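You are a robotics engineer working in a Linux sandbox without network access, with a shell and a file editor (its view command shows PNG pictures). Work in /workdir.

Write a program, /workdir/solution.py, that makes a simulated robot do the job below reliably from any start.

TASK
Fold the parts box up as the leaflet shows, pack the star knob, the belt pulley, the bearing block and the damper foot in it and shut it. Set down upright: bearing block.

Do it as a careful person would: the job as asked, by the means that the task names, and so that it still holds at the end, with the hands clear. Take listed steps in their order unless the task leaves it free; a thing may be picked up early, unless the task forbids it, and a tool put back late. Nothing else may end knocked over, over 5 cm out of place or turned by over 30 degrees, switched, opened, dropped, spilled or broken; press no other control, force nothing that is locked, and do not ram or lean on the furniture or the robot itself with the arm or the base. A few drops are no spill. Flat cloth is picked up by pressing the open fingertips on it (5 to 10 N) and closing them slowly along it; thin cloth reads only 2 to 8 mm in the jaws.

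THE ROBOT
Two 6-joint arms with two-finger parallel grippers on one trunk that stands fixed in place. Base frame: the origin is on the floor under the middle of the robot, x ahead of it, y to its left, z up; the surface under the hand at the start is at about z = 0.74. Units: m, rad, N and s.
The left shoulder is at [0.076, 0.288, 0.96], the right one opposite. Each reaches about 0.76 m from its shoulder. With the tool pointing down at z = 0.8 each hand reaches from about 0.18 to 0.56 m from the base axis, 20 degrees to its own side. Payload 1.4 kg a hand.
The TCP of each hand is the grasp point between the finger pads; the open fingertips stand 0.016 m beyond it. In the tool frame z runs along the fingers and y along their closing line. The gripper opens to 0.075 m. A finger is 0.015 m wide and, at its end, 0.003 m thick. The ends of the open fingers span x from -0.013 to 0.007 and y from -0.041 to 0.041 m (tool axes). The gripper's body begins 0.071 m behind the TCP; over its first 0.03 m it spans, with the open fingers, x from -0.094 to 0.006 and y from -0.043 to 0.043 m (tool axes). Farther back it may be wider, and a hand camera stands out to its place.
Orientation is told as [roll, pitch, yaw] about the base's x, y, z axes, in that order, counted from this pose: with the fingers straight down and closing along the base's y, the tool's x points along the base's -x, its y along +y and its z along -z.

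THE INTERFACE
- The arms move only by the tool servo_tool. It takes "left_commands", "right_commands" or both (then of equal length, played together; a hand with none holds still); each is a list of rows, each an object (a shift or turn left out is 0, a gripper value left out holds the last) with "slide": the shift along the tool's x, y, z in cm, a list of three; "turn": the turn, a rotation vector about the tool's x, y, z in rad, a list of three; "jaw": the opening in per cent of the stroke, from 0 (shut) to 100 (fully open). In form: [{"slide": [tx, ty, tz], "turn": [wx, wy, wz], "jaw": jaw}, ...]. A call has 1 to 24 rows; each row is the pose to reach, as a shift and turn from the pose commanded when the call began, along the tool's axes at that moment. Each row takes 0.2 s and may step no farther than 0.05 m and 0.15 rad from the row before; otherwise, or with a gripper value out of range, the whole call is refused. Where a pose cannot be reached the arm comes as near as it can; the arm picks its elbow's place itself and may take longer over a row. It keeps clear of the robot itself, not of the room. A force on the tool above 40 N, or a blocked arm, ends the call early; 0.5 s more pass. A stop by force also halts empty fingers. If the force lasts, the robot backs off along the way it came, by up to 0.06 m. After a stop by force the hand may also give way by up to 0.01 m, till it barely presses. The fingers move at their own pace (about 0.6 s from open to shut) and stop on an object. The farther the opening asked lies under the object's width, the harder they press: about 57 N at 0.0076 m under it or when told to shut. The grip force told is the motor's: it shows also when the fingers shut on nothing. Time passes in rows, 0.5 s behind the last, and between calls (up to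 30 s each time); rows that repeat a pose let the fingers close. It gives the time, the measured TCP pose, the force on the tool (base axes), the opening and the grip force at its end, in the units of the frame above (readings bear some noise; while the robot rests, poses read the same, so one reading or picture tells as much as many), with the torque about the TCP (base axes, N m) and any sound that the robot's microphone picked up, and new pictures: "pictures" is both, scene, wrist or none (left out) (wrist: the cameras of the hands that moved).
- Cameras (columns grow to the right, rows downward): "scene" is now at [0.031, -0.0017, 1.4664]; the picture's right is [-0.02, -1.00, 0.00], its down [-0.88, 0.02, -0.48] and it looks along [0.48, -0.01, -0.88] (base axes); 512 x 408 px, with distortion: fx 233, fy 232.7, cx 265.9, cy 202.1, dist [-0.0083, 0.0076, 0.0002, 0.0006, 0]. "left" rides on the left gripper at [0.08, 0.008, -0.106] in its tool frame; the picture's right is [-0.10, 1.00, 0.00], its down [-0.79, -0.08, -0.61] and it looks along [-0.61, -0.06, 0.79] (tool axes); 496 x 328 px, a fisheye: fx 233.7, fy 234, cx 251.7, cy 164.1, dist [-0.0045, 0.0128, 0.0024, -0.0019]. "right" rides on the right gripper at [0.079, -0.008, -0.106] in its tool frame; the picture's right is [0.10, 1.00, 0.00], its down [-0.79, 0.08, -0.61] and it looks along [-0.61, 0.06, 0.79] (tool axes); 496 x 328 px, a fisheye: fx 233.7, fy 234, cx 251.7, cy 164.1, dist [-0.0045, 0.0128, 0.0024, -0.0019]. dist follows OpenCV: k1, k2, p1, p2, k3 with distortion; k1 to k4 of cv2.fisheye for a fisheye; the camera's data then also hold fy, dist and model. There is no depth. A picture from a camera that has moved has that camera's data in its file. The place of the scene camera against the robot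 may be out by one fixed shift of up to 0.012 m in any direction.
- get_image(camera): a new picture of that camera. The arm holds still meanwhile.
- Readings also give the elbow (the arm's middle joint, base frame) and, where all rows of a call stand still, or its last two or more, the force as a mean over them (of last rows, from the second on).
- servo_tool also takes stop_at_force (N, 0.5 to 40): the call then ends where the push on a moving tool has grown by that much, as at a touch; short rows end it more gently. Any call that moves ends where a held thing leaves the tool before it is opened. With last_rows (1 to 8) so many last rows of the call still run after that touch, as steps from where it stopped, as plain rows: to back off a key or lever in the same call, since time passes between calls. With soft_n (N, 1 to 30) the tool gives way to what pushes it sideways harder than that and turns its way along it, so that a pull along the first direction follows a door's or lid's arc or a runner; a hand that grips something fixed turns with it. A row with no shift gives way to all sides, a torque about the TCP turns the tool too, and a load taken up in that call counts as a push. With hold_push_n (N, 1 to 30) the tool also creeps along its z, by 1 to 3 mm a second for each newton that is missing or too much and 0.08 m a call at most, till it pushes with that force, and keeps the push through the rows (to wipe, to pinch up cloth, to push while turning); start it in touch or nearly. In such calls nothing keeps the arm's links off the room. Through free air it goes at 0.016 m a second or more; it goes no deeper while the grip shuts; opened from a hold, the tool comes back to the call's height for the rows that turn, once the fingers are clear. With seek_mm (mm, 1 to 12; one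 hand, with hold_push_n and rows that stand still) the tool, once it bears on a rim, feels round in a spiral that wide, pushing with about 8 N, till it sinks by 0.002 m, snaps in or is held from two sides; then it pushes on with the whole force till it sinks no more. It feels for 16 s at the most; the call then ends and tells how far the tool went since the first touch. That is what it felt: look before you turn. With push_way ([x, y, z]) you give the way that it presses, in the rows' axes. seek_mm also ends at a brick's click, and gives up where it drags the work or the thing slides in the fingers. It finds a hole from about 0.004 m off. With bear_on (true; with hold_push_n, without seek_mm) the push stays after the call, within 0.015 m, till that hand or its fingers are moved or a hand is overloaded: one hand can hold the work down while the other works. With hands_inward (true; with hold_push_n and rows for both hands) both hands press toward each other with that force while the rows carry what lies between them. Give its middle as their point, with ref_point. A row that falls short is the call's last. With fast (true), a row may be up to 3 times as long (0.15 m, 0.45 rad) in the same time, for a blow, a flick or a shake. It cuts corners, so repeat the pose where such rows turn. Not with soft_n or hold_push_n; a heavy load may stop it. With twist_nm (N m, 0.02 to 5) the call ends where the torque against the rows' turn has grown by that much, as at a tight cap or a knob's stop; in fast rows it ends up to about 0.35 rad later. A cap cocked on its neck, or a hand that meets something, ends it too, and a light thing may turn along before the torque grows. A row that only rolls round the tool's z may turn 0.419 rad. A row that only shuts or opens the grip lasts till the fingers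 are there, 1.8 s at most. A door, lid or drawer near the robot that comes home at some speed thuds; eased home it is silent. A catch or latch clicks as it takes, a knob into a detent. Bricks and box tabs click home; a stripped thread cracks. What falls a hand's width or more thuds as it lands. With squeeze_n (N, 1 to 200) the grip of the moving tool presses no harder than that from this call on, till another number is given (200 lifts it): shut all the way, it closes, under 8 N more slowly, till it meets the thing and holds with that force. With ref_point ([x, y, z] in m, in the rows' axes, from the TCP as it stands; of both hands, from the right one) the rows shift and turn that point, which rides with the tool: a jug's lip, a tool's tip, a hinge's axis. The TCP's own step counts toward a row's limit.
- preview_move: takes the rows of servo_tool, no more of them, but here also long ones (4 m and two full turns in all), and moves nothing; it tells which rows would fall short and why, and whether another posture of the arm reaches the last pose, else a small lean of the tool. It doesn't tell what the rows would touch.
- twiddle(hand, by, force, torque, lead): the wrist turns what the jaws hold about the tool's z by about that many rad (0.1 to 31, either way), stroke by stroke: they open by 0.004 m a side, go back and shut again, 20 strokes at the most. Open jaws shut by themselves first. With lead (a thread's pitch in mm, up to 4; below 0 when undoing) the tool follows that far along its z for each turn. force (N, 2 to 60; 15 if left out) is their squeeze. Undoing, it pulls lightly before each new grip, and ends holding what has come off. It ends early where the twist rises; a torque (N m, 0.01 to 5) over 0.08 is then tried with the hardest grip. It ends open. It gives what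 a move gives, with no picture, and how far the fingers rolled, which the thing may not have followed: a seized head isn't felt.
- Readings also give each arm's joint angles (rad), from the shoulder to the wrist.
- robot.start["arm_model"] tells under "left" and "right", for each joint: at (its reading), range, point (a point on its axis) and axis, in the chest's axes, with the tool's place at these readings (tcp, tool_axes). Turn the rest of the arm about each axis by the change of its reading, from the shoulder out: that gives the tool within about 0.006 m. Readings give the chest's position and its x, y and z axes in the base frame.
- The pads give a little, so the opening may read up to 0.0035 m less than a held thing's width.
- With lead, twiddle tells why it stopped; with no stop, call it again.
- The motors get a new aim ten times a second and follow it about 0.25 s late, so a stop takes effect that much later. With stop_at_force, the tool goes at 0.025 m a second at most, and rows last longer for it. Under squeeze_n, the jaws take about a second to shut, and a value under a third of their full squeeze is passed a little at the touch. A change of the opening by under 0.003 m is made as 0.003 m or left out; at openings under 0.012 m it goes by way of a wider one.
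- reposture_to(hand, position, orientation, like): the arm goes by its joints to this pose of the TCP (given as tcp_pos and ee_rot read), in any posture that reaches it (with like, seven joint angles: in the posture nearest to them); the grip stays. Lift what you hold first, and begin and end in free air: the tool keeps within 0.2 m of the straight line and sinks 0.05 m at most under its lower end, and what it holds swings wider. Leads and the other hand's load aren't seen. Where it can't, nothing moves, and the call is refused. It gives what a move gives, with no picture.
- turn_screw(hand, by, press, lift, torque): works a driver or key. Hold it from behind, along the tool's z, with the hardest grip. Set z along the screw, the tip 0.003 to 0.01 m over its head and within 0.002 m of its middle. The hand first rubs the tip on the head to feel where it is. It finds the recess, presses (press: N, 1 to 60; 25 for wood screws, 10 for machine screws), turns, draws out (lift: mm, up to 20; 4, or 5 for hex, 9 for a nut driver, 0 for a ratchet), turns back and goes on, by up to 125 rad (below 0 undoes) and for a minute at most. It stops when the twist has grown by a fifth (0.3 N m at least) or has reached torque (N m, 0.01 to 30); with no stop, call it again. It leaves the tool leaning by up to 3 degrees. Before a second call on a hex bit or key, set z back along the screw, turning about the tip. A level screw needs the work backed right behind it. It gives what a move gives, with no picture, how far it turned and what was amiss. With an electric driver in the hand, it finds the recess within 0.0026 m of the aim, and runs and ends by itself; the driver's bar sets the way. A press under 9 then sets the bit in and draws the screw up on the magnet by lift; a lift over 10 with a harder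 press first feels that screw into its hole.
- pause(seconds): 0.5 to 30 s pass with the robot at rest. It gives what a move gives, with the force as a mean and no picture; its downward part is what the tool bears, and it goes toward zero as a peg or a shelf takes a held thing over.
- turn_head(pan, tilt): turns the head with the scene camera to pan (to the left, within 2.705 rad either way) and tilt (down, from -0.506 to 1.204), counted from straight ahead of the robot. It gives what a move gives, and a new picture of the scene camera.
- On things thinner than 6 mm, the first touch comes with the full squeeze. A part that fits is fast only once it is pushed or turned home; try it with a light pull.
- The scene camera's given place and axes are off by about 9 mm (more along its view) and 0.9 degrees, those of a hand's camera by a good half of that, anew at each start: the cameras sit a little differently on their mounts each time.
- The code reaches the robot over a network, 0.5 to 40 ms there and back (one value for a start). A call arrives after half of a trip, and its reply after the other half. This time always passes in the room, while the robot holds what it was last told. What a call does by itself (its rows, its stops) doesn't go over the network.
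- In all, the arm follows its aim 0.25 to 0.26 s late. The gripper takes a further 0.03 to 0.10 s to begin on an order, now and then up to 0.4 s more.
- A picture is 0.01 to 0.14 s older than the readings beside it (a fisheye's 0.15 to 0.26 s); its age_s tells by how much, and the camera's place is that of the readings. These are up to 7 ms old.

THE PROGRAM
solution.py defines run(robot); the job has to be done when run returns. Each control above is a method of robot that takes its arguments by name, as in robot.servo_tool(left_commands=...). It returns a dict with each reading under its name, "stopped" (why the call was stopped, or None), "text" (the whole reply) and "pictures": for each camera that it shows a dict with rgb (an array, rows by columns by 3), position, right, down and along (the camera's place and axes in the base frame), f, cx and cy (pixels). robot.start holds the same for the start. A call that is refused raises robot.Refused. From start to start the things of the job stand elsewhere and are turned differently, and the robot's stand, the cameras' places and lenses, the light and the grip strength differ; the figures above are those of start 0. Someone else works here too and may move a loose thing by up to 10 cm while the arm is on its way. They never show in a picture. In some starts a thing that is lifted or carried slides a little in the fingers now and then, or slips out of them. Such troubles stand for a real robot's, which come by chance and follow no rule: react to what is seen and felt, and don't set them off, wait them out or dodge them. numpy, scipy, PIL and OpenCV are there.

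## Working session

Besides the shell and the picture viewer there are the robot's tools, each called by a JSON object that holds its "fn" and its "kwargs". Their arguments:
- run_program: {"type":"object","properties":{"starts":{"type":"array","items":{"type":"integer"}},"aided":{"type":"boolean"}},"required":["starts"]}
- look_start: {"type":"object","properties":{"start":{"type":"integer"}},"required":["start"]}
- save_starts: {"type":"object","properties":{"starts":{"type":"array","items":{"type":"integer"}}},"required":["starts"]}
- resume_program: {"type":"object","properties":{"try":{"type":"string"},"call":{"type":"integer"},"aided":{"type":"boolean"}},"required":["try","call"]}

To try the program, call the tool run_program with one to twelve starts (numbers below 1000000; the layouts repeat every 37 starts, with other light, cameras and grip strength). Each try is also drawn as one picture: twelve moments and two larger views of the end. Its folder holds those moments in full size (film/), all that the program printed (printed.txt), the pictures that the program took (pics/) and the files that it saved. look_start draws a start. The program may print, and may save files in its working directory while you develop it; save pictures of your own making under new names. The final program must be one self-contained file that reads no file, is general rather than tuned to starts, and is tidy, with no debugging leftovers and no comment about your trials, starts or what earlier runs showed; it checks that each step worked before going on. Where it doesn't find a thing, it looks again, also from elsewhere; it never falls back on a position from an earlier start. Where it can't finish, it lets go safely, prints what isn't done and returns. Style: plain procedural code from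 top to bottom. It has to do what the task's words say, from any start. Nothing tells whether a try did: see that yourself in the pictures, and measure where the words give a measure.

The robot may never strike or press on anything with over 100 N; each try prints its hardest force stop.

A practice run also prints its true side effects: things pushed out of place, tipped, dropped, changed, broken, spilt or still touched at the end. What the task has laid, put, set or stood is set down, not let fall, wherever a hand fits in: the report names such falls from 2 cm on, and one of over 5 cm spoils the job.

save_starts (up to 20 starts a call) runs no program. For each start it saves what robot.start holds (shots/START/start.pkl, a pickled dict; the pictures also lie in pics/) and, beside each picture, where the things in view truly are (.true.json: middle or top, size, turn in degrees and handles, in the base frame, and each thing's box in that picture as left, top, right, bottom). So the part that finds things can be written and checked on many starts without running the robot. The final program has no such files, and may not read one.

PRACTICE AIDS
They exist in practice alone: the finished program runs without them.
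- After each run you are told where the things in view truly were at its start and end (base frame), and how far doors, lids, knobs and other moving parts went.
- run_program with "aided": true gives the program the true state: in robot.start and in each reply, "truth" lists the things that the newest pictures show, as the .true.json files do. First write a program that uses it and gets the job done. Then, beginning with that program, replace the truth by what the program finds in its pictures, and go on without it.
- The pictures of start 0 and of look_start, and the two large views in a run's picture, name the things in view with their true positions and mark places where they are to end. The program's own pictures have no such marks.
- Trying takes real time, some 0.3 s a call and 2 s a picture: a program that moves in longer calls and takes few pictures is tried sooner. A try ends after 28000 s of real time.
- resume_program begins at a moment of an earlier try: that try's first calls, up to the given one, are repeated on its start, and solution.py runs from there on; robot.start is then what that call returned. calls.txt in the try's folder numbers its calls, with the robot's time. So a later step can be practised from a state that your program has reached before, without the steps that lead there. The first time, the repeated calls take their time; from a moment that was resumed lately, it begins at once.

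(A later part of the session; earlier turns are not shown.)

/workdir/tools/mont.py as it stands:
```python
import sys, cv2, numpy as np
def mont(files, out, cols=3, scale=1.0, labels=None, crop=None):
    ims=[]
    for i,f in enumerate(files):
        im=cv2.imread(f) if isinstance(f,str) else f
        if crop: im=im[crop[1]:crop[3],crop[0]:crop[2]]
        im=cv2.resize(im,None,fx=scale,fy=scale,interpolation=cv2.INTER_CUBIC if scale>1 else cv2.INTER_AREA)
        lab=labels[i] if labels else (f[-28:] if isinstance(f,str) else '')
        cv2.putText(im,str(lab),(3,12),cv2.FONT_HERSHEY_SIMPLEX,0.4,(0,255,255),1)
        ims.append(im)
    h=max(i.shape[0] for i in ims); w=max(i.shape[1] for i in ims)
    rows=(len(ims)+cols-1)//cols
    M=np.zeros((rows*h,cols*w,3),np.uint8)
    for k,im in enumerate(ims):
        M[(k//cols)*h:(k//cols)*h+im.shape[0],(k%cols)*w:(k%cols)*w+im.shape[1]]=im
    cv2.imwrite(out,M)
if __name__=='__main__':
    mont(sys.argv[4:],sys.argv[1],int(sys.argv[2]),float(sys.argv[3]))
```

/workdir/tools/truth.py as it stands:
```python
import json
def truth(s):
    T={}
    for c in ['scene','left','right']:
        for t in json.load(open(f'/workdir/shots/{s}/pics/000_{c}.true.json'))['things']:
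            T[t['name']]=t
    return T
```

View /workdir/v/a.png

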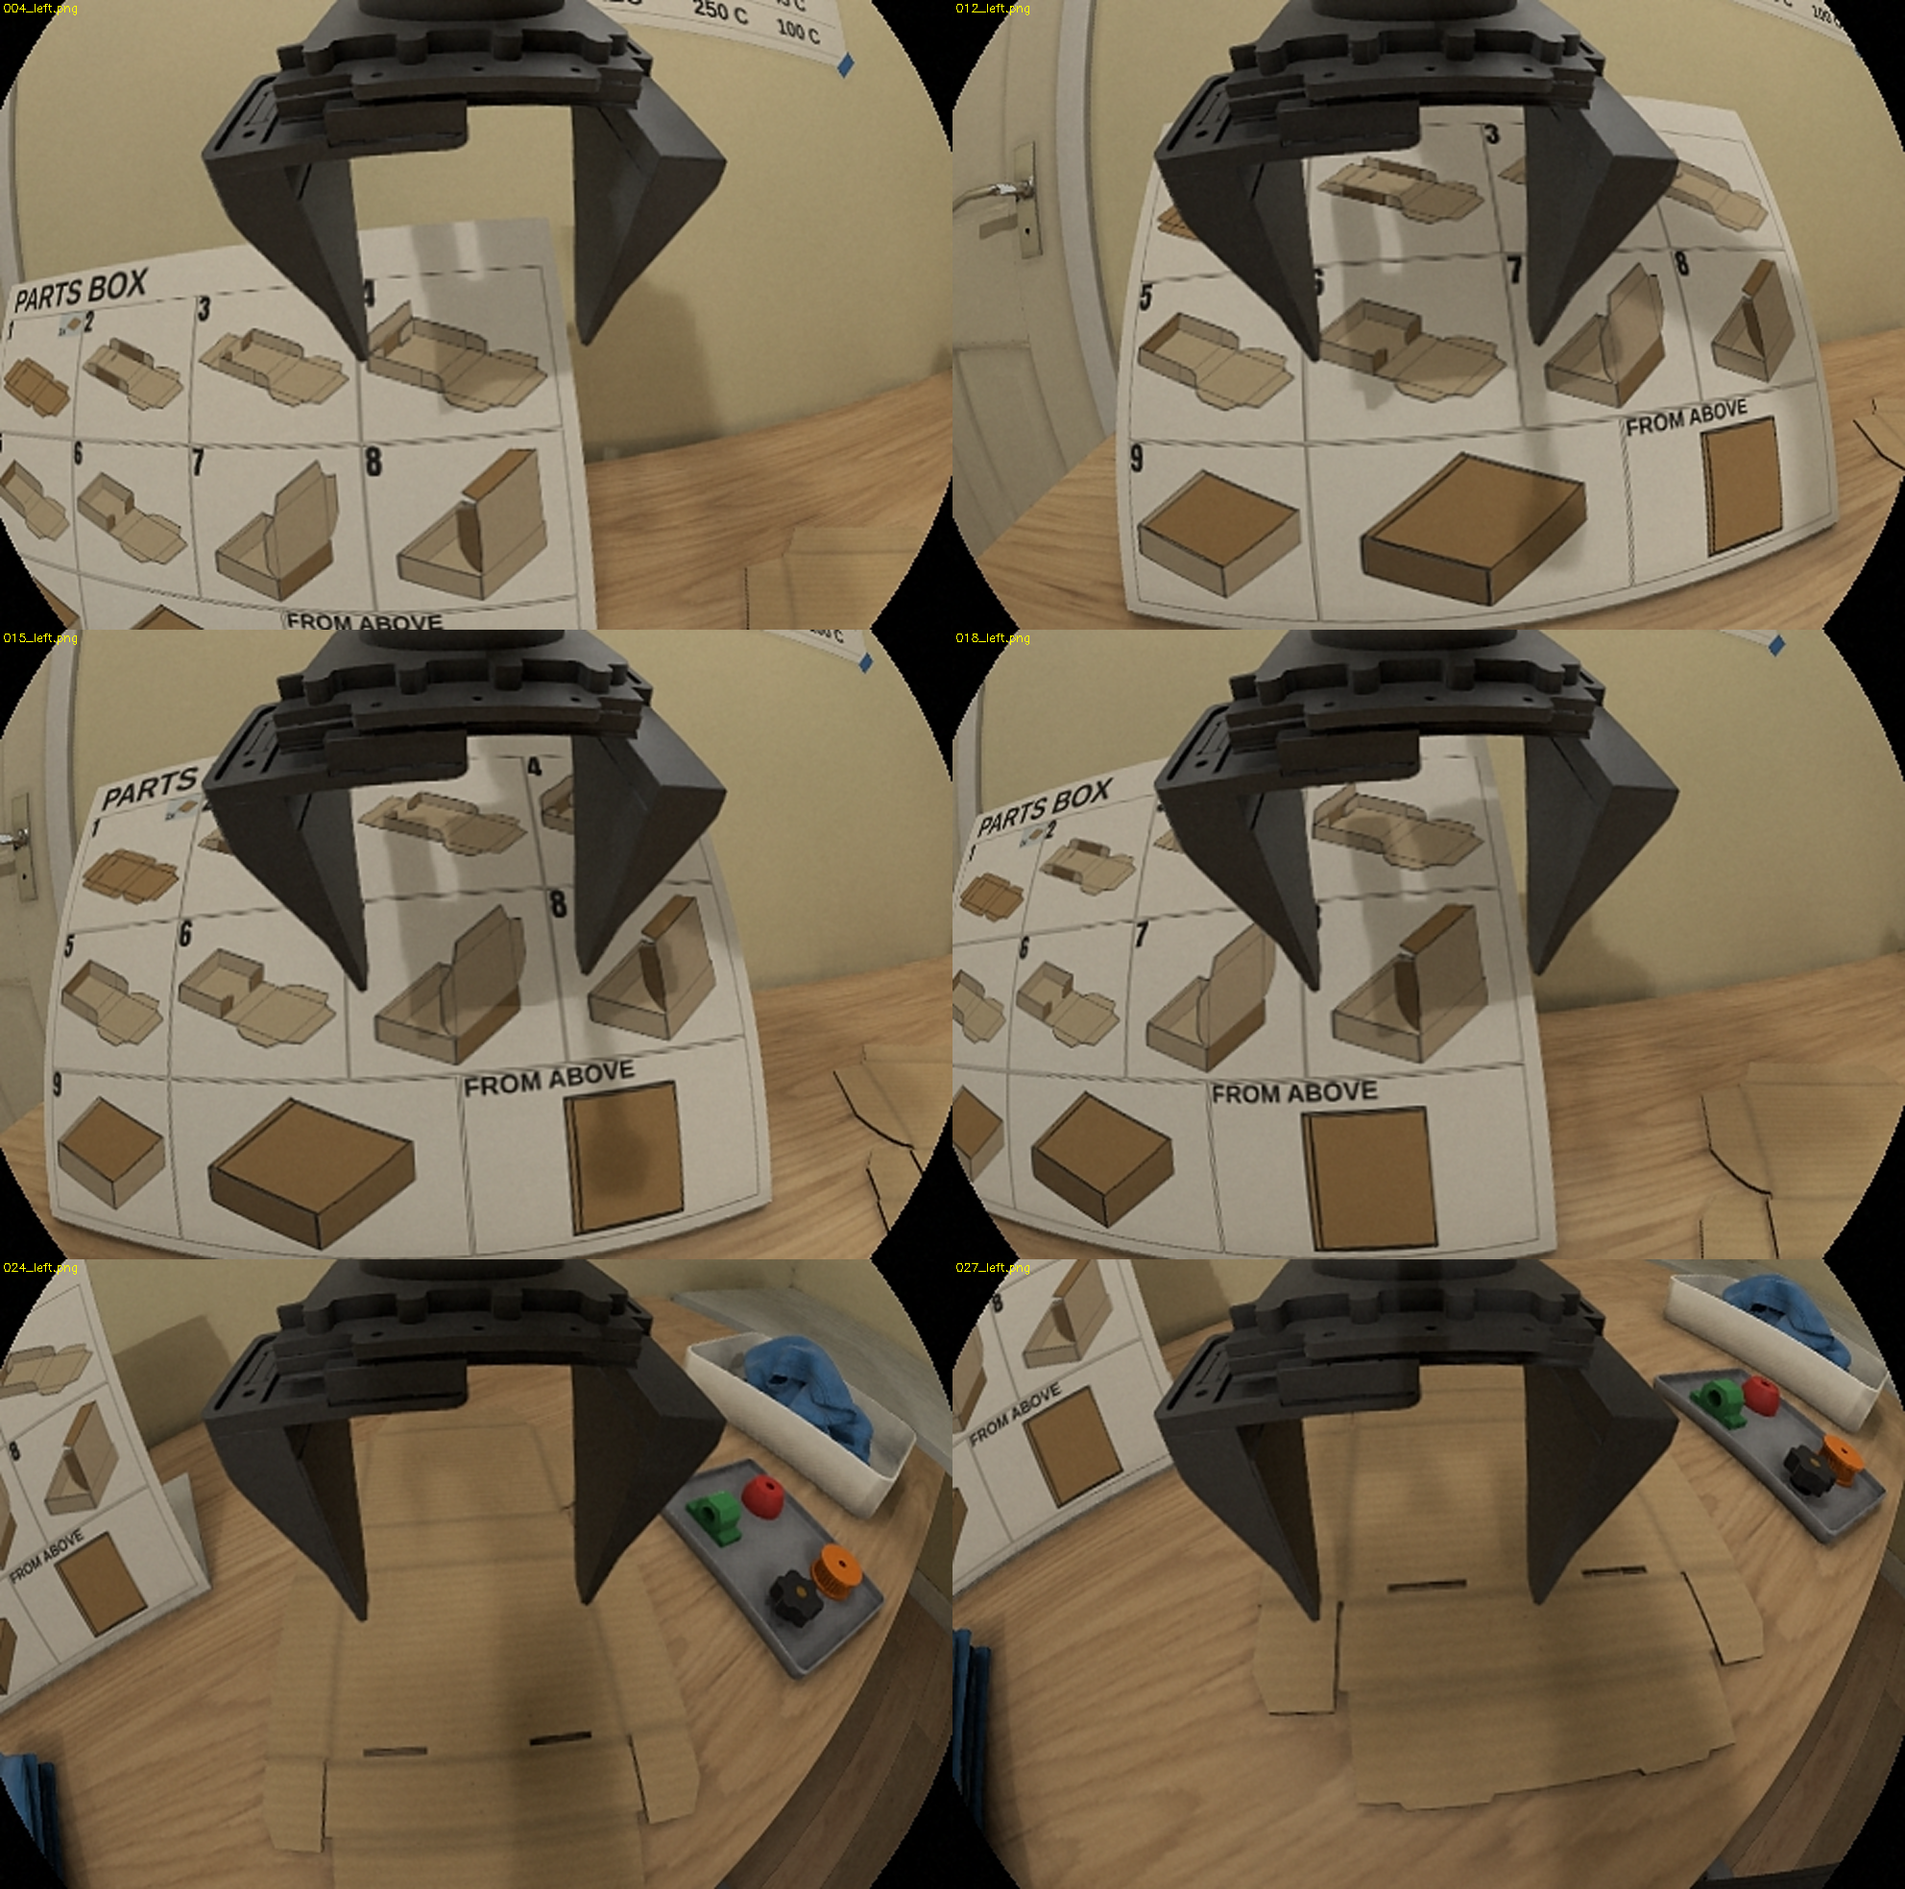

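```bash
cd /workdir
cat > tools/cam.py <<'EOF'
import json, numpy as np, cv2
def load(png):
    c=json.load(open(png[:-4]+'.json'))
    for k in ('position','right','down','along','dist'): c[k]=np.array(c[k],float)
    c['rgb']=cv2.imread(png)[...,::-1].copy()
    return c
def camR(c): return np.stack([c['right'],c['down'],c['along']],1)
def lens(c,Q):
    x,y,z=Q[...,0],Q[...,1],Q[...,2]; k=c['dist']
    if c['model']=='fisheye':
        r=np.hypot(x,y)+1e-12; t=np.arctan2(r,z); t2=t*t
        d=t*(1+t2*(k[0]+t2*(k[1]+t2*(k[2]+t2*k[3]))))/r
        a,b=x*d,y*d
    else:
        z=np.maximum(z,1e-3); x=x/z;y=y/z;r2=np.minimum(x*x+y*y,4);f=1+r2*(k[0]+r2*(k[1]+r2*k[4]))
        a=x*f+2*k[2]*x*y+k[3]*(r2+2*x*x); b=y*f+k[2]*(r2+2*y*y)+2*k[3]*x*y
    return np.stack([c['f']*a+c['cx'],c['fy']*b+c['cy']],-1)
def proj(c,P): return lens(c,(np.asarray(P)-c['position'])@camR(c))
def ray(c,uv):
    uv=np.asarray(uv,float); a=(uv[...,0]-c['cx'])/c['f']; b=(uv[...,1]-c['cy'])/c['fy']; k=c['dist']
    if c['model']=='fisheye':
        d=np.hypot(a,b)+1e-12; t=d.copy()
        for _ in range(8):
            t2=t*t; t=d/(1+t2*(k[0]+t2*(k[1]+t2*(k[2]+t2*k[3]))))
        return np.stack([a/d*np.sin(t),b/d*np.sin(t),np.cos(t)],-1)
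    x,y=a.copy(),b.copy()
    for _ in range(8):
        r2=x*x+y*y;f=1+r2*(k[0]+r2*(k[1]+r2*k[4]))
        x,y=(a-2*k[2]*x*y-k[3]*(r2+2*x*x))/f,(b-k[2]*(r2+2*y*y)-2*k[3]*x*y)/f
    v=np.stack([x,y,np.ones_like(x)],-1); return v/np.linalg.norm(v,axis=-1,keepdims=True)
def ortho(c,cx,cy,yaw,xr=(-.16,.16),yr=(-.2,.32),res=.001,z=.743):
    X,Y=np.meshgrid(np.arange(xr[0],xr[1],res),np.arange(yr[1],yr[0],-res))
    cs,sn=np.cos(yaw),np.sin(yaw)
    P=np.stack([cx+cs*X-sn*Y,cy+sn*X+cs*Y,np.full_like(X,z)],-1)
    uv=proj(c,P).astype(np.float32)
    return cv2.remap(c['rgb'],uv[...,0],uv[...,1],cv2.INTER_CUBIC)
EOF
python3 - <<'EOF'
import sys; sys.path.insert(0,'/workdir/tools')
from truth import *; import numpy as np, collections
D=collections.defaultdict(list)
for s in range(37):
    T=truth(s); b=T['parts box']; c=np.array(b['centre'][:2]); a=np.radians(b['yaw'])
    pts={n:t for n,t in T.items() if 'pivot' in t}
    # refine yaw from axes
    ys=[]
    for n,t in pts.items():
        an=np.arctan2(t['axis'][1],t['axis'][0]); ys.append((an-a+np.pi/4)%(np.pi/2)-np.pi/4)
    a+=np.mean(ys)
    M=np.array([[np.cos(a),np.sin(a)],[-np.sin(a),np.cos(a)]])
    for n,t in pts.items():
        D[n].append([*M@(np.array(t['pivot'][:2])-c),*M@(np.array(t['centre'][:2])-c),*(M@(np.array(t['handles'][0][:2])-c) if 'handles' in t else (0,0)),*M@t['axis'][:2]])
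    D['inside'].append([*M@(np.array(T['parts box inside']['top'][:2])-c)])
np.set_printoptions(precision=1,suppress=True,linewidth=150)
for n,v in D.items(): print(n.ljust(28),len(v),np.mean(v,0)*1000)
EOF
cat > solution.py <<'EOF'
import numpy as np, json
def run(robot):
    r=robot.reposture_to(hand='right',position=[0.2,-0.42,0.98],orientation=[0,0,0])
    for x,y,z,pt in [(.25,.04,.9,0),(.32,.04,.9,0),(.42,.04,.9,-.1),(.47,.06,.9,-.15),(.21,.04,.8,0),(.21,.13,.8,0),(.3,.13,.8,0),(.4,.13,.8,0),(.5,.13,.8,0),(.53,.15,.8,-.1),(.5,.06,.8,-.1)]:
        try:
            r=robot.reposture_to(hand='left',position=[x,y,z],orientation=[0,pt,0])
            r=robot.servo_tool(left_commands=[{'jaw':100}])
            r=robot.get_image(camera='left')
        except robot.Refused as e: print('refused',x,y,e)
    robot.reposture_to(hand='left',position=[0.25,0.42,0.98],orientation=[0,0,0])
    robot.get_image(camera='scene')
EOF
```

```text
parts box right front ear    31 [ 108.9  -68.2  108.1  -95.3  103.8 -116.3 -999.5    0. ]
parts box wall top           35 [   0.  -114.7    0.1 -118.1    0.     0.  -999.7    0. ]
parts box inner wall         32 [   0.1 -121.5    0.1 -142.7    0.1 -155.8 -999.6    0. ]
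parts box front wall         37 [   0.1  -71.7    0.1  -93.3    0.     0.  -999.8    0. ]
parts box right side         32 [  86.6   -0.1  108.2   -0.1    0.     0.    -0.  -999.6]
parts box left front ear     31 [ -108.6   -68.2  -107.9   -95.3   -99.   -116.2 -1000.2     0. ]
parts box right back ear     26 [108.8  68.  108.   92.5 103.7 110.5 999.4  -0. ]
parts box left side          31 [ -86.3   -0.  -108.2    0.1    0.     0.     0.  1000.2]
parts box back wall          30 [  0.1  71.6   0.2  93.2   0.    0.  999.9  -0. ]
inside                       37 [0.  1.6]
parts box left back ear      11 [-108.6   68.3 -107.8   92.7  -99.2  110.7  999.8   -0. ]
parts box left lid wing      5 [ -82.2  181.4  -98.5  184.1 -109.2  193.7    0.  1000.9]
parts box right lid wing     3 [  81.1  181.5   97.5  184.5  108.3  194.     0.  -997.8]
parts box lid                5 [  -0.4  114.8   -0.2  181.3    0.     0.  1000.7   -0. ]
parts box lid flap           1 [ -1.6 247.1  -1.1 264.6  -1.8 274.6 998.6   0. ]
```

{"fn": "run_program", "kwargs": {"starts": [3]}}

```text
start 3: the program ran to its end; ended at 22 s after 36 calls; force stops 0; side effects: none; picture: runs/006_start3/film.png
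truly, at the start (base frame, m): parts box middle [0.294, 0.037, 0.741], turned -89.0 degrees; star knob middle [0.437, -0.212, 0.756], turned 103.0 degrees; parts box inside top [0.296, 0.037, 0.743], turned -89.0 degrees; belt pulley middle [0.421, -0.142, 0.755], turned 103.0 degrees; bearing block middle [0.342, -0.235, 0.758], turned -167.0 degrees; damper foot middle [0.325, -0.164, 0.756], turned 103.0 degrees; parts box front wall middle [0.201, 0.035, 0.741], turned to -0.0 degrees (shut 90.0, open 0.0); parts box wall top middle [0.176, 0.035, 0.741], turned to -0.0 degrees (shut 90.0, open 0.0); parts box right side middle [0.296, -0.072, 0.741], turned to 0.0 degrees (shut 90.0, open 0.0); parts box right front ear middle [0.201, -0.073, 0.741], turned to -0.0 degrees (shut 90.0, open 0.0); parts box inner wall middle [0.151, 0.034, 0.741], turned to -0.0 degrees (shut 90.0, open 0.0); parts box back wall middle [0.387, 0.038, 0.741], turned to -0.0 degrees (shut 90.0, open 0.0); order tray middle [0.38, -0.188, 0.747], turned 103.0 degrees; parts box left side middle [0.292, 0.145, 0.741], turned to 0.0 degrees (shut 90.0, open 0.0); parts box left front ear middle [0.197, 0.143, 0.741], turned to -0.0 degrees (shut 90.0, open 0.0); parts box right back ear middle [0.388, -0.07, 0.741], turned to 0.0 degrees (shut 90.0, open 0.0)
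truly, at the end (base frame, m): parts box middle [0.294, 0.037, 0.741], turned -89.0 degrees; star knob middle [0.437, -0.212, 0.756], turned 103.0 degrees; parts box inside top [0.296, 0.037, 0.743], turned -89.0 degrees; belt pulley middle [0.421, -0.142, 0.755], turned 103.0 degrees; bearing block middle [0.342, -0.235, 0.758], turned -167.0 degrees; damper foot middle [0.325, -0.164, 0.756], turned 103.0 degrees; folded blue t-shirt middle [0.355, 0.495, 0.771], turned -89.0 degrees; folded blue t-shirt middle [0.365, 0.499, 0.75], turned -91.0 degrees; blue t-shirt middle [0.388, -0.449, 0.777], its own corners (two of the hem, then the upper outer ends) [[0.364, -0.478, 0.745], [0.375, -0.419, 0.745], [0.358, -0.36, 0.745], [0.434, -0.495, 0.745]], the middle of its top edge [0.402, -0.422, 0.804], 19% lying open; shirt basket middle [0.38, -0.44, 0.77], turned -90.0 degrees; parts box left side middle [0.292, 0.145, 0.741], turned to 0.0 degrees (shut 90.0, open 0.0); parts box left front ear middle [0.197, 0.143, 0.741], turned to -0.0 degrees (shut 90.0, open 0.0); order tray middle [0.38, -0.188, 0.747], turned 103.0 degrees; parts box left back ear middle [0.385, 0.146, 0.741], turned to 0.0 degrees (shut 90.0, open 0.0); parts box right front ear middle [0.201, -0.073, 0.741], turned to -0.0 degrees (shut 90.0, open 0.0); parts box right side middle [0.296, -0.072, 0.741], turned to 0.0 degrees (shut 90.0, open 0.0)
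truly, parts that move: parts box front wall turns from 90 (shut) to 0 (open) degrees: -0 at the start, -0 to -0 on the way, -0 at the end; parts box wall top turns from 90 (shut) to 0 (open) degrees: -0 at the start, -0 to -0 on the way, -0 at the end; parts box right side turns from 90 (shut) to 0 (open) degrees: 0 at the start, 0 to 0 on the way, 0 at the end; parts box right front ear turns from 90 (shut) to 0 (open) degrees: -0 at the start, -0 to -0 on the way, -0 at the end; parts box inner wall turns from 90 (shut) to 0 (open) degrees: -0 at the start, -0 to -0 on the way, -0 at the end; parts box back wall turns from 90 (shut) to 0 (open) degrees: -0 at the start, -0 to -0 on the way, -0 at the end; parts box left side turns from 90 (shut) to 0 (open) degrees: 0 at the start, 0 to 0 on the way, 0 at the end; parts box left front ear turns from 90 (shut) to 0 (open) degrees: -0 at the start, -0 to -0 on the way, -0 at the end
```

```bash
cd /workdir; python3 - <<'EOF'
import sys,glob; sys.path.insert(0,'tools')
from mont import *; from cam import *
fs=sorted(glob.glob('runs/006_start3/pics/*_left.png'))[1:]+sorted(glob.glob('runs/006_start3/pics/*_scene.png'))[-1:]
print(len(fs))
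ims=[]
for f in fs:
    o=ortho(load(f),.294,.037,np.radians(-88.9))[...,::-1].astype(float)
    ims.append(np.clip((o-60)*1.9,0,255).astype(np.uint8))
mont(ims,'v/a.png',6,1.0,labels=[f[-12:] for f in fs])
EOF
```

```text
12
```

View /workdir/v/a.png

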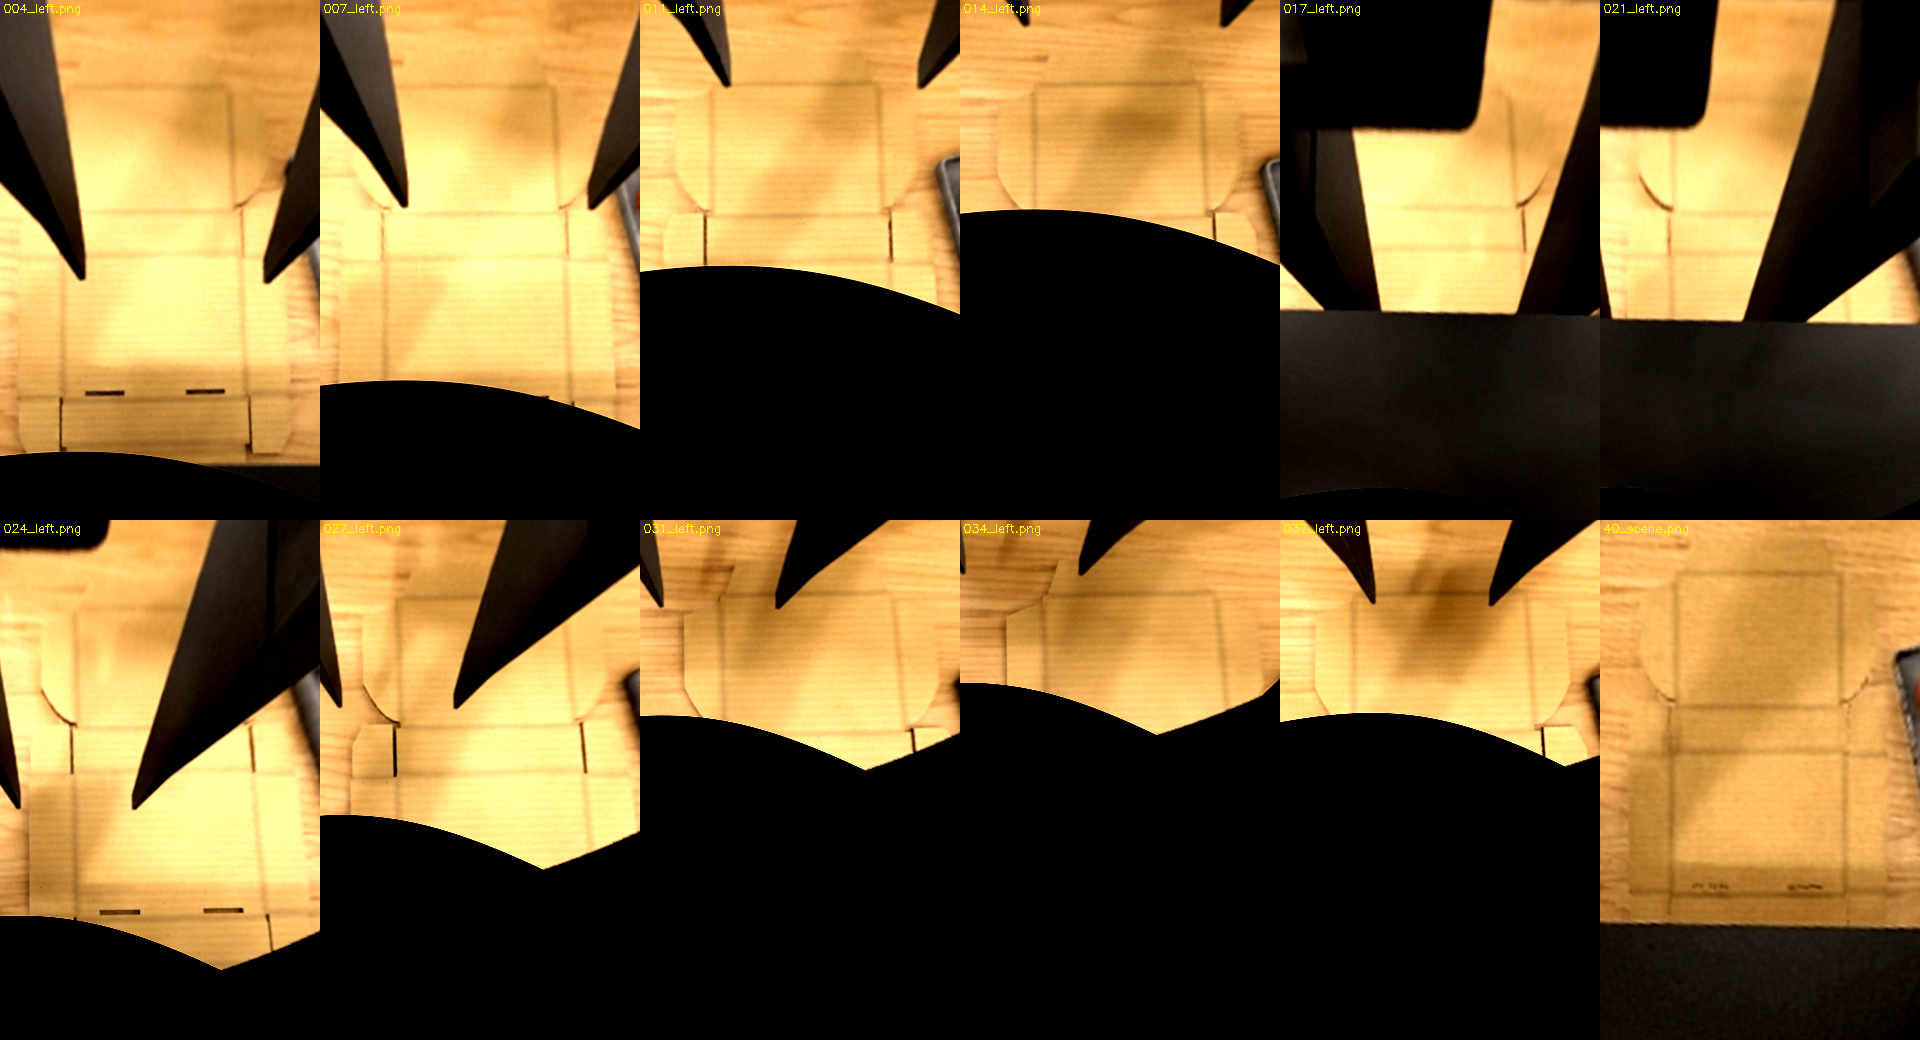

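```bash
cd /workdir; python3 - <<'EOF'
import sys,glob; sys.path.insert(0,'tools')
from mont import *; from cam import *
d='runs/006_start3/pics/'
mont([cv2.imread(d+'017_left.png')[::-1,::-1].copy(),cv2.imread(d+'034_left.png')[::-1,::-1].copy(),cv2.imread(d+'040_scene.png'),cv2.imread(d+'027_left.png')[::-1,::-1].copy()],'v/a.png',2,1.5)
EOF
```

```text
(no output)
```

View /workdir/v/a.png

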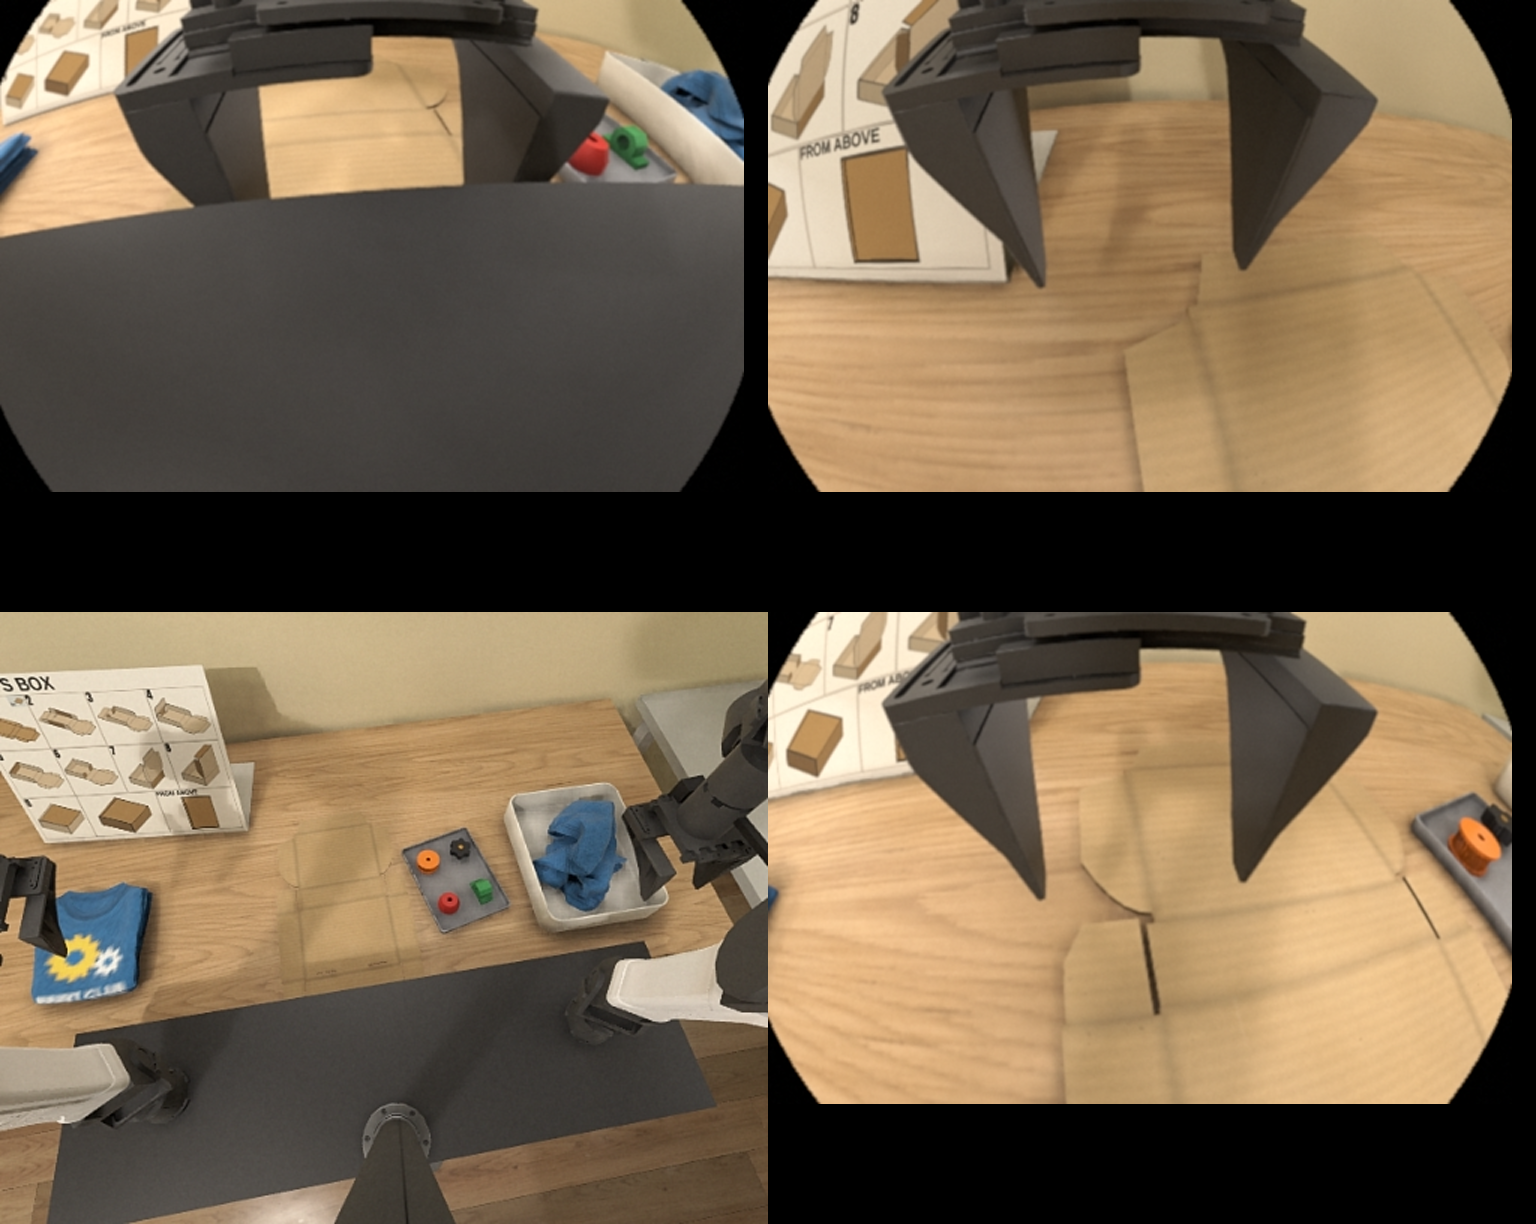

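```bash
cd /workdir; mkdir -p src exp
cat > src/10_motion.py <<'EOF'
import numpy as np
import cv2
from scipy.spatial.transform import Rotation as Rot

SIDE = {'left': 1.0, 'right': -1.0}
DOWN = np.diag([-1.0, 1.0, -1.0])
LIMITS = np.array([[-2.583, 3.019], [-1.535, 2.059], [0.035, 3.054], [-1.535, 1.535], [0.035, 3.106], [-2.059, 2.059]])
S = {}


def vec(*a):
    return np.array(a, float)


def unit(v):
    return np.asarray(v, float) / np.linalg.norm(v)


def turn(v):
    return Rot.from_rotvec(v).as_matrix()


def rx(a):
    return turn([np.radians(a), 0, 0])


def ry(a):
    return turn([0, np.radians(a), 0])


def rz(a):
    return turn([0, 0, np.radians(a)])


def turn_of(R):
    return Rot.from_matrix(R).as_rotvec()


def joints_for(hand, p, R):
    """Joint angles for a tool pose, and their least distance from a limit (below 0: out of reach)."""
    s = SIDE[hand]
    w = p - R @ vec(.044, 0, .1663) - vec(.06, .3 * s, .96)
    az = np.arctan2(w[1], w[0])
    L = rz(-np.degrees(az)) @ R
    z = L[:, 2]
    ph = np.arctan2(z[0], z[2]) % (2 * np.pi)
    a, b = np.hypot(w[0], w[1]) - .02 - .074 * np.sin(ph), w[2] - .074 * np.cos(ph)
    l1, l2, d = .264, np.hypot(.245, .06), np.hypot(a, b)
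    e = np.arccos(np.clip((d * d - l1 * l1 - l2 * l2) / (2 * l1 * l2), -1, 1))
    q2 = np.arctan2(a, b) - np.arctan2(l2 * np.sin(e), l1 + l2 * np.cos(e))
    q3 = e + np.arctan2(.06, .245)
    x0 = vec(np.cos(ph), 0, -np.sin(ph))
    q = vec(-s * az, q2, q3, ph - q2 - q3, np.arccos(np.clip(-s * z[1], -1, 1)), s * np.arctan2(L[:, 1] @ x0, L[:, 0] @ x0))
    return q, min((q - LIMITS[:, 0]).min(), (LIMITS[:, 1] - q).min(), (l1 + l2 - d) * 10)


def call(name, **args):
    S['reply'] = getattr(S['robot'], name)(**args)
    if 'left_tcp_pos' in S['reply']:
        S['read'] = S['reply']
    return S['reply']


def read_pose(hand):
    r = S['read']
    return np.array(r[hand + '_tcp_pos']), Rot.from_euler('xyz', r[hand + '_ee_rot']).as_matrix() @ DOWN


def begin(robot):
    S.update(robot=robot, reply=robot.start, read=robot.start, aim={}, jaw={})
    for hand in SIDE:
        S['aim'][hand] = read_pose(hand)
        S['jaw'][hand] = 100.0


def jump(hand, p, R):
    """Go through free air to a pose, by the joints."""
    call('reposture_to', hand=hand, position=[float(v) for v in p],
         orientation=[float(v) for v in Rot.from_matrix(R @ DOWN).as_euler('xyz')])
    S['aim'][hand] = (np.array(p, float), R)


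def move(left=None, right=None, step=0.03, **options):
    """Play lists of (position, rotation, jaw) poses; with two lists, pose i of both is reached together."""
    ways = {h: w for h, w in (('left', left), ('right', right)) if w}
    count = max(len(w) for w in ways.values())
    rows = {h: [] for h in ways}
    last = {h: (*S['aim'][h], S['jaw'][h]) for h in ways}
    for i in range(count):
        goal = {}
        for h, w in ways.items():
            goal[h] = [old if new is None else new for new, old in zip(w[min(i, len(w) - 1)], last[h])]
        n = max(max(np.linalg.norm(goal[h][0] - last[h][0]) / step,
                    np.linalg.norm(turn_of(last[h][1].T @ goal[h][1])) / 0.14) for h in ways)
        n = max(1, int(np.ceil(n - 1e-6)))
        for h in ways:
            (p0, R0, j0), (p1, R1, j1) = last[h], goal[h]
            w = turn_of(R0.T @ R1)
            rows[h] += [(p0 + (p1 - p0) * t, R0 @ turn(w * t), j0 + (j1 - j0) * t) for t in np.arange(1, n + 1) / n]
        last = goal
    total = len(next(iter(rows.values())))
    for first in range(0, total, 24):
        args = dict(options)
        for h in ways:
            p0, R0 = S['aim'][h]
            part = rows[h][first:first + 24]
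            args[h + '_commands'] = [{'slide': (R0.T @ (p - p0) * 100).tolist(), 'turn': turn_of(R0.T @ R).tolist(),
                                      'jaw': float(np.clip(j, 0, 100))} for p, R, j in part]
            S['aim'][h], S['jaw'][h] = part[-1][:2], part[-1][2]
        reply = call('servo_tool', **args)
        if reply['stopped']:
            print('stopped:', reply['stopped'])
            for h in ways:
                S['aim'][h] = read_pose(h)
            return False
    return True


def go(hand, *way, **options):
    return move(**{hand: list(way)}, **options)
EOF
cat > src/19_dev.py <<'EOF'


np.set_printoptions(precision=1, suppress=True, linewidth=170)
SHORT={'parts box '+k:v for k,v in {'right side':'RS','left side':'LS','right front ear':'RFE','left front ear':'LFE','right back ear':'RBE','left back ear':'LBE','front wall':'FW','wall top':'WT','inner wall':'IW','back wall':'BW','lid':'LID','lid flap':'FL','left lid wing':'LW','right lid wing':'RW'}.items()}
def T():
    return {t['name']:t for t in S['reply'].get('truth',[])}
def tbox():
    b=T()['parts box']; a=np.radians(b['yaw'])
    ys=[(np.arctan2(t['axis'][1],t['axis'][0])-a+np.pi/4)%(np.pi/2)-np.pi/4 for n,t in T().items() if SHORT.get(n) in('RS','LS','FW','BW')]
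    return vec(b['centre'][0],b['centre'][1],0.74), rz(np.degrees(a+(np.mean(ys) if ys else 0)))
def ts():
    t=T(); b=t.get('parts box')
    s=f"box {b['centre']} {b['yaw']} t{b['tilt']} " if b else ''
    return s+' '.join(f"{v}{t[k]['now']:.0f}" for k,v in SHORT.items() if k in t and abs(t[k]['now'])>0.4)
def hs(h):
    p,R=read_pose(h); a,A=S['aim'][h]; r=S['read']
    return f"{h[0]} p{p*1000} e{(p-a)*1000} r{np.degrees(turn_of(R@A.T))} F{np.array(r[h+'_wrist_force'])} g{r[h+'_finger_gap']*1000:.1f}"
def log(tag,*hands):
    print(S['robot']._n if False else '',tag,*[hs(h) for h in hands],ts())
EOF
cat > tools/b.sh <<'EOF'
#!/bin/bash
cd /workdir; cat src/*.py exp/$1.py > solution.py; python3 -c "import ast;ast.parse(open('solution.py').read())"
EOF
chmod +x tools/b.sh
cat > exp/e1.py <<'EOF'
def run(robot):
    begin(robot)
    c,B=tbox()
    # side views of the left gripper from the right camera
    jump('left',vec(.36,.06,.86),DOWN)
    jump('right',vec(.33,-.09,.86),rz(80)@ry(-25)@DOWN)
    call('pause',seconds=.5); call('get_image',camera='right'); log('a','left','right')
    go('left',(None,None,0),(None,None,0));call('get_image',camera='right');call('get_image',camera='left')
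    jump('left',vec(.36,.06,.86),rz(-85)@DOWN)
    call('pause',seconds=.5); call('get_image',camera='right')
    jump('right',vec(.30,-.09,.82),rz(70)@ry(-35)@DOWN)
    jump('left',c+vec(0,0,.06),DOWN)
    for z in (30,26,24,22,20,18,16,14,12,10,6,2,-2,2,6,10,14,18,22,26,30):
        go('left',(c+vec(0,0,z/1000),None,None),step=.01,pictures='wrist' if z in(26,18,10,-2) else 'none'); log(z,'left')
        if z in (26,18,10,-2): call('get_image',camera='right')
    go('left',(c+vec(0,0,0),None,None),step=.004,stop_at_force=6); log('stop','left')
    print(S['reply']['text'][:300])
    go('left',(S['aim']['left'][0]+vec(0,0,.03),None,None)); log('up','left')
    go('left',(c+vec(0,0,.022),None,None)); log('down','left')
    go('left',*[(None,None,None)]*8,hold_push_n=8,bear_on=True); log('hold','left')
    print(S['reply']['text'][:300])
    go('left',(S['aim']['left'][0]+vec(0,0,.03),None,None)); log('up','left')
EOF
tools/b.sh e1
```

```text
(no output)
```

{"fn": "run_program", "kwargs": {"starts": [27], "aided": true}}

```text
start 27: the program crashed; ended at 5 s after 8 calls; force stops 0; side effects: none; picture: runs/007_start27/film.png
truly, at the start (base frame, m): parts box middle [0.356, 0.091, 0.741], turned -85.0 degrees; star knob middle [0.448, -0.259, 0.756], turned 90.0 degrees; parts box inside top [0.357, 0.091, 0.743], turned -85.0 degrees; belt pulley middle [0.448, -0.187, 0.755], turned 90.0 degrees; bearing block middle [0.35, -0.259, 0.758], turned 180.0 degrees; damper foot middle [0.35, -0.187, 0.756], turned 90.0 degrees; parts box front wall middle [0.263, 0.083, 0.741], turned to -0.0 degrees (shut 90.0, open 0.0); parts box wall top middle [0.238, 0.08, 0.741], turned to -0.0 degrees (shut 90.0, open 0.0); parts box inner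 wall middle [0.214, 0.078, 0.741], turned to -0.0 degrees (shut 90.0, open 0.0); parts box right front ear middle [0.271, -0.025, 0.741], turned to -0.0 degrees (shut 90.0, open 0.0); parts box right side middle [0.366, -0.016, 0.741], turned to 0.0 degrees (shut 90.0, open 0.0); parts box left front ear middle [0.251, 0.19, 0.741], turned to -0.0 degrees (shut 90.0, open 0.0); parts box left side middle [0.346, 0.199, 0.741], turned to 0.0 degrees (shut 90.0, open 0.0); parts box back wall middle [0.448, 0.1, 0.741], turned to -0.0 degrees (shut 90.0, open 0.0); parts box right back ear middle [0.458, -0.008, 0.741], turned to 0.0 degrees (shut 90.0, open 0.0); order tray middle [0.398, -0.223, 0.747], turned 90.0 degrees
truly, at the end (base frame, m): parts box middle [0.356, 0.091, 0.741], turned -85.0 degrees; star knob middle [0.448, -0.259, 0.756], turned 90.0 degrees; parts box inside top [0.357, 0.091, 0.743], turned -85.0 degrees; belt pulley middle [0.448, -0.187, 0.755], turned 90.0 degrees; bearing block middle [0.35, -0.259, 0.758], turned 180.0 degrees; damper foot middle [0.35, -0.187, 0.756], turned 90.0 degrees; parts box right side middle [0.366, -0.016, 0.741], turned to 0.0 degrees (shut 90.0, open 0.0); parts box right front ear middle [0.271, -0.025, 0.741], turned to -0.0 degrees (shut 90.0, open 0.0); parts box back wall middle [0.448, 0.1, 0.741], turned to -0.0 degrees (shut 90.0, open 0.0); parts box front wall middle [0.263, 0.083, 0.741], turned to -0.0 degrees (shut 90.0, open 0.0); parts box right back ear middle [0.458, -0.008, 0.741], turned to 0.0 degrees (shut 90.0, open 0.0); parts box wall top middle [0.238, 0.08, 0.741], turned to -0.0 degrees (shut 90.0, open 0.0); order tray middle [0.398, -0.223, 0.747], turned 90.0 degrees;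 parts box left side middle [0.346, 0.199, 0.741], turned to 0.0 degrees (shut 90.0, open 0.0); parts box inner wall middle [0.214, 0.078, 0.741], turned to -0.0 degrees (shut 90.0, open 0.0); parts box left back ear middle [0.438, 0.207, 0.741], turned to 0.0 degrees (shut 90.0, open 0.0)
truly, parts that move: parts box front wall turns from 90 (shut) to 0 (open) degrees: -0 at the start, -0 to -0 on the way, -0 at the end; parts box wall top turns from 90 (shut) to 0 (open) degrees: -0 at the start, -0 to -0 on the way, -0 at the end; parts box inner wall turns from 90 (shut) to 0 (open) degrees: -0 at the start, -0 to -0 on the way, -0 at the end; parts box right front ear turns from 90 (shut) to 0 (open) degrees: -0 at the start, -0 to -0 on the way, -0 at the end; parts box right side turns from 90 (shut) to 0 (open) degrees: 0 at the start, 0 to 0 on the way, 0 at the end; parts box left front ear turns from 90 (shut) to 0 (open) degrees: -0 at the start, -0 to -0 on the way, -0 at the end; parts box left side turns from 90 (shut) to 0 (open) degrees: 0 at the start, 0 to 0 on the way, 0 at the end; parts box back wall turns from 90 (shut) to 0 (open) degrees: -0 at the start, -0 to -0 on the way, -0 at the end
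 a l p[360.1  60.8 860.4] e[0.1 0.8 0.4] r[ 0.3 -0.2  0.3] F[-1.   1.2  0.6] g74.9 r p[329.9 -90.5 860.6] e[-0.1 -0.5  0.6] r[-0.1 -0.  -0.3] F[-0.7 -0.1  0.4] g74.9 box [0.356, 0.091, 0.741] -85.0 t0 
Traceback (most recent call last):
  File "solution.py", line 148, in run
    jump('left',vec(.36,.06,.86),rz(-85)@DOWN)
    ~~~~^^^^^^^^^^^^^^^^^^^^^^^^^^^^^^^^^^^^^^
  File "solution.py", line 78, in jump
    call('reposture_to', hand=hand, position=[float(v) for v in p],
    ~~~~^^^^^^^^^^^^^^^^^^^^^^^^^^^^^^^^^^^^^^^^^^^^^^^^^^^^^^^^^^^
  File "solution.py", line 58, in call
    S['reply'] = getattr(S['robot'], name)(**args)
                 ~~~~~~~~~~~~~~~~~~~~~~~~~^^^^^^^^
Refused: it found no way there; nothing moved
```

```bash
cd /workdir; python3 - <<'EOF'
s=open('exp/e1.py').read()
s=s.replace("""    jump('left',vec(.36,.06,.86),rz(-85)@DOWN)
    call('pause',seconds=.5); call('get_image',camera='right')
""","""    go('left',(vec(.30,.10,.86),rz(-90)@DOWN,None));log('b','left')
    call('pause',seconds=.5); call('get_image',camera='right')
    go('left',(vec(.36,.09,.86),DOWN,None))
""").replace("jump('right',vec(.30,-.09,.82),rz(70)@ry(-35)@DOWN)","go('right',(vec(.30,-.04,.80),rz(70)@ry(-35)@DOWN,None))").replace("jump('left',c+vec(0,0,.06),DOWN)","go('left',(c+vec(0,0,.06),DOWN,None))")
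open('exp/e1.py','w').write(s)
EOF
tools/b.sh e1
```

```text
(no output)
```

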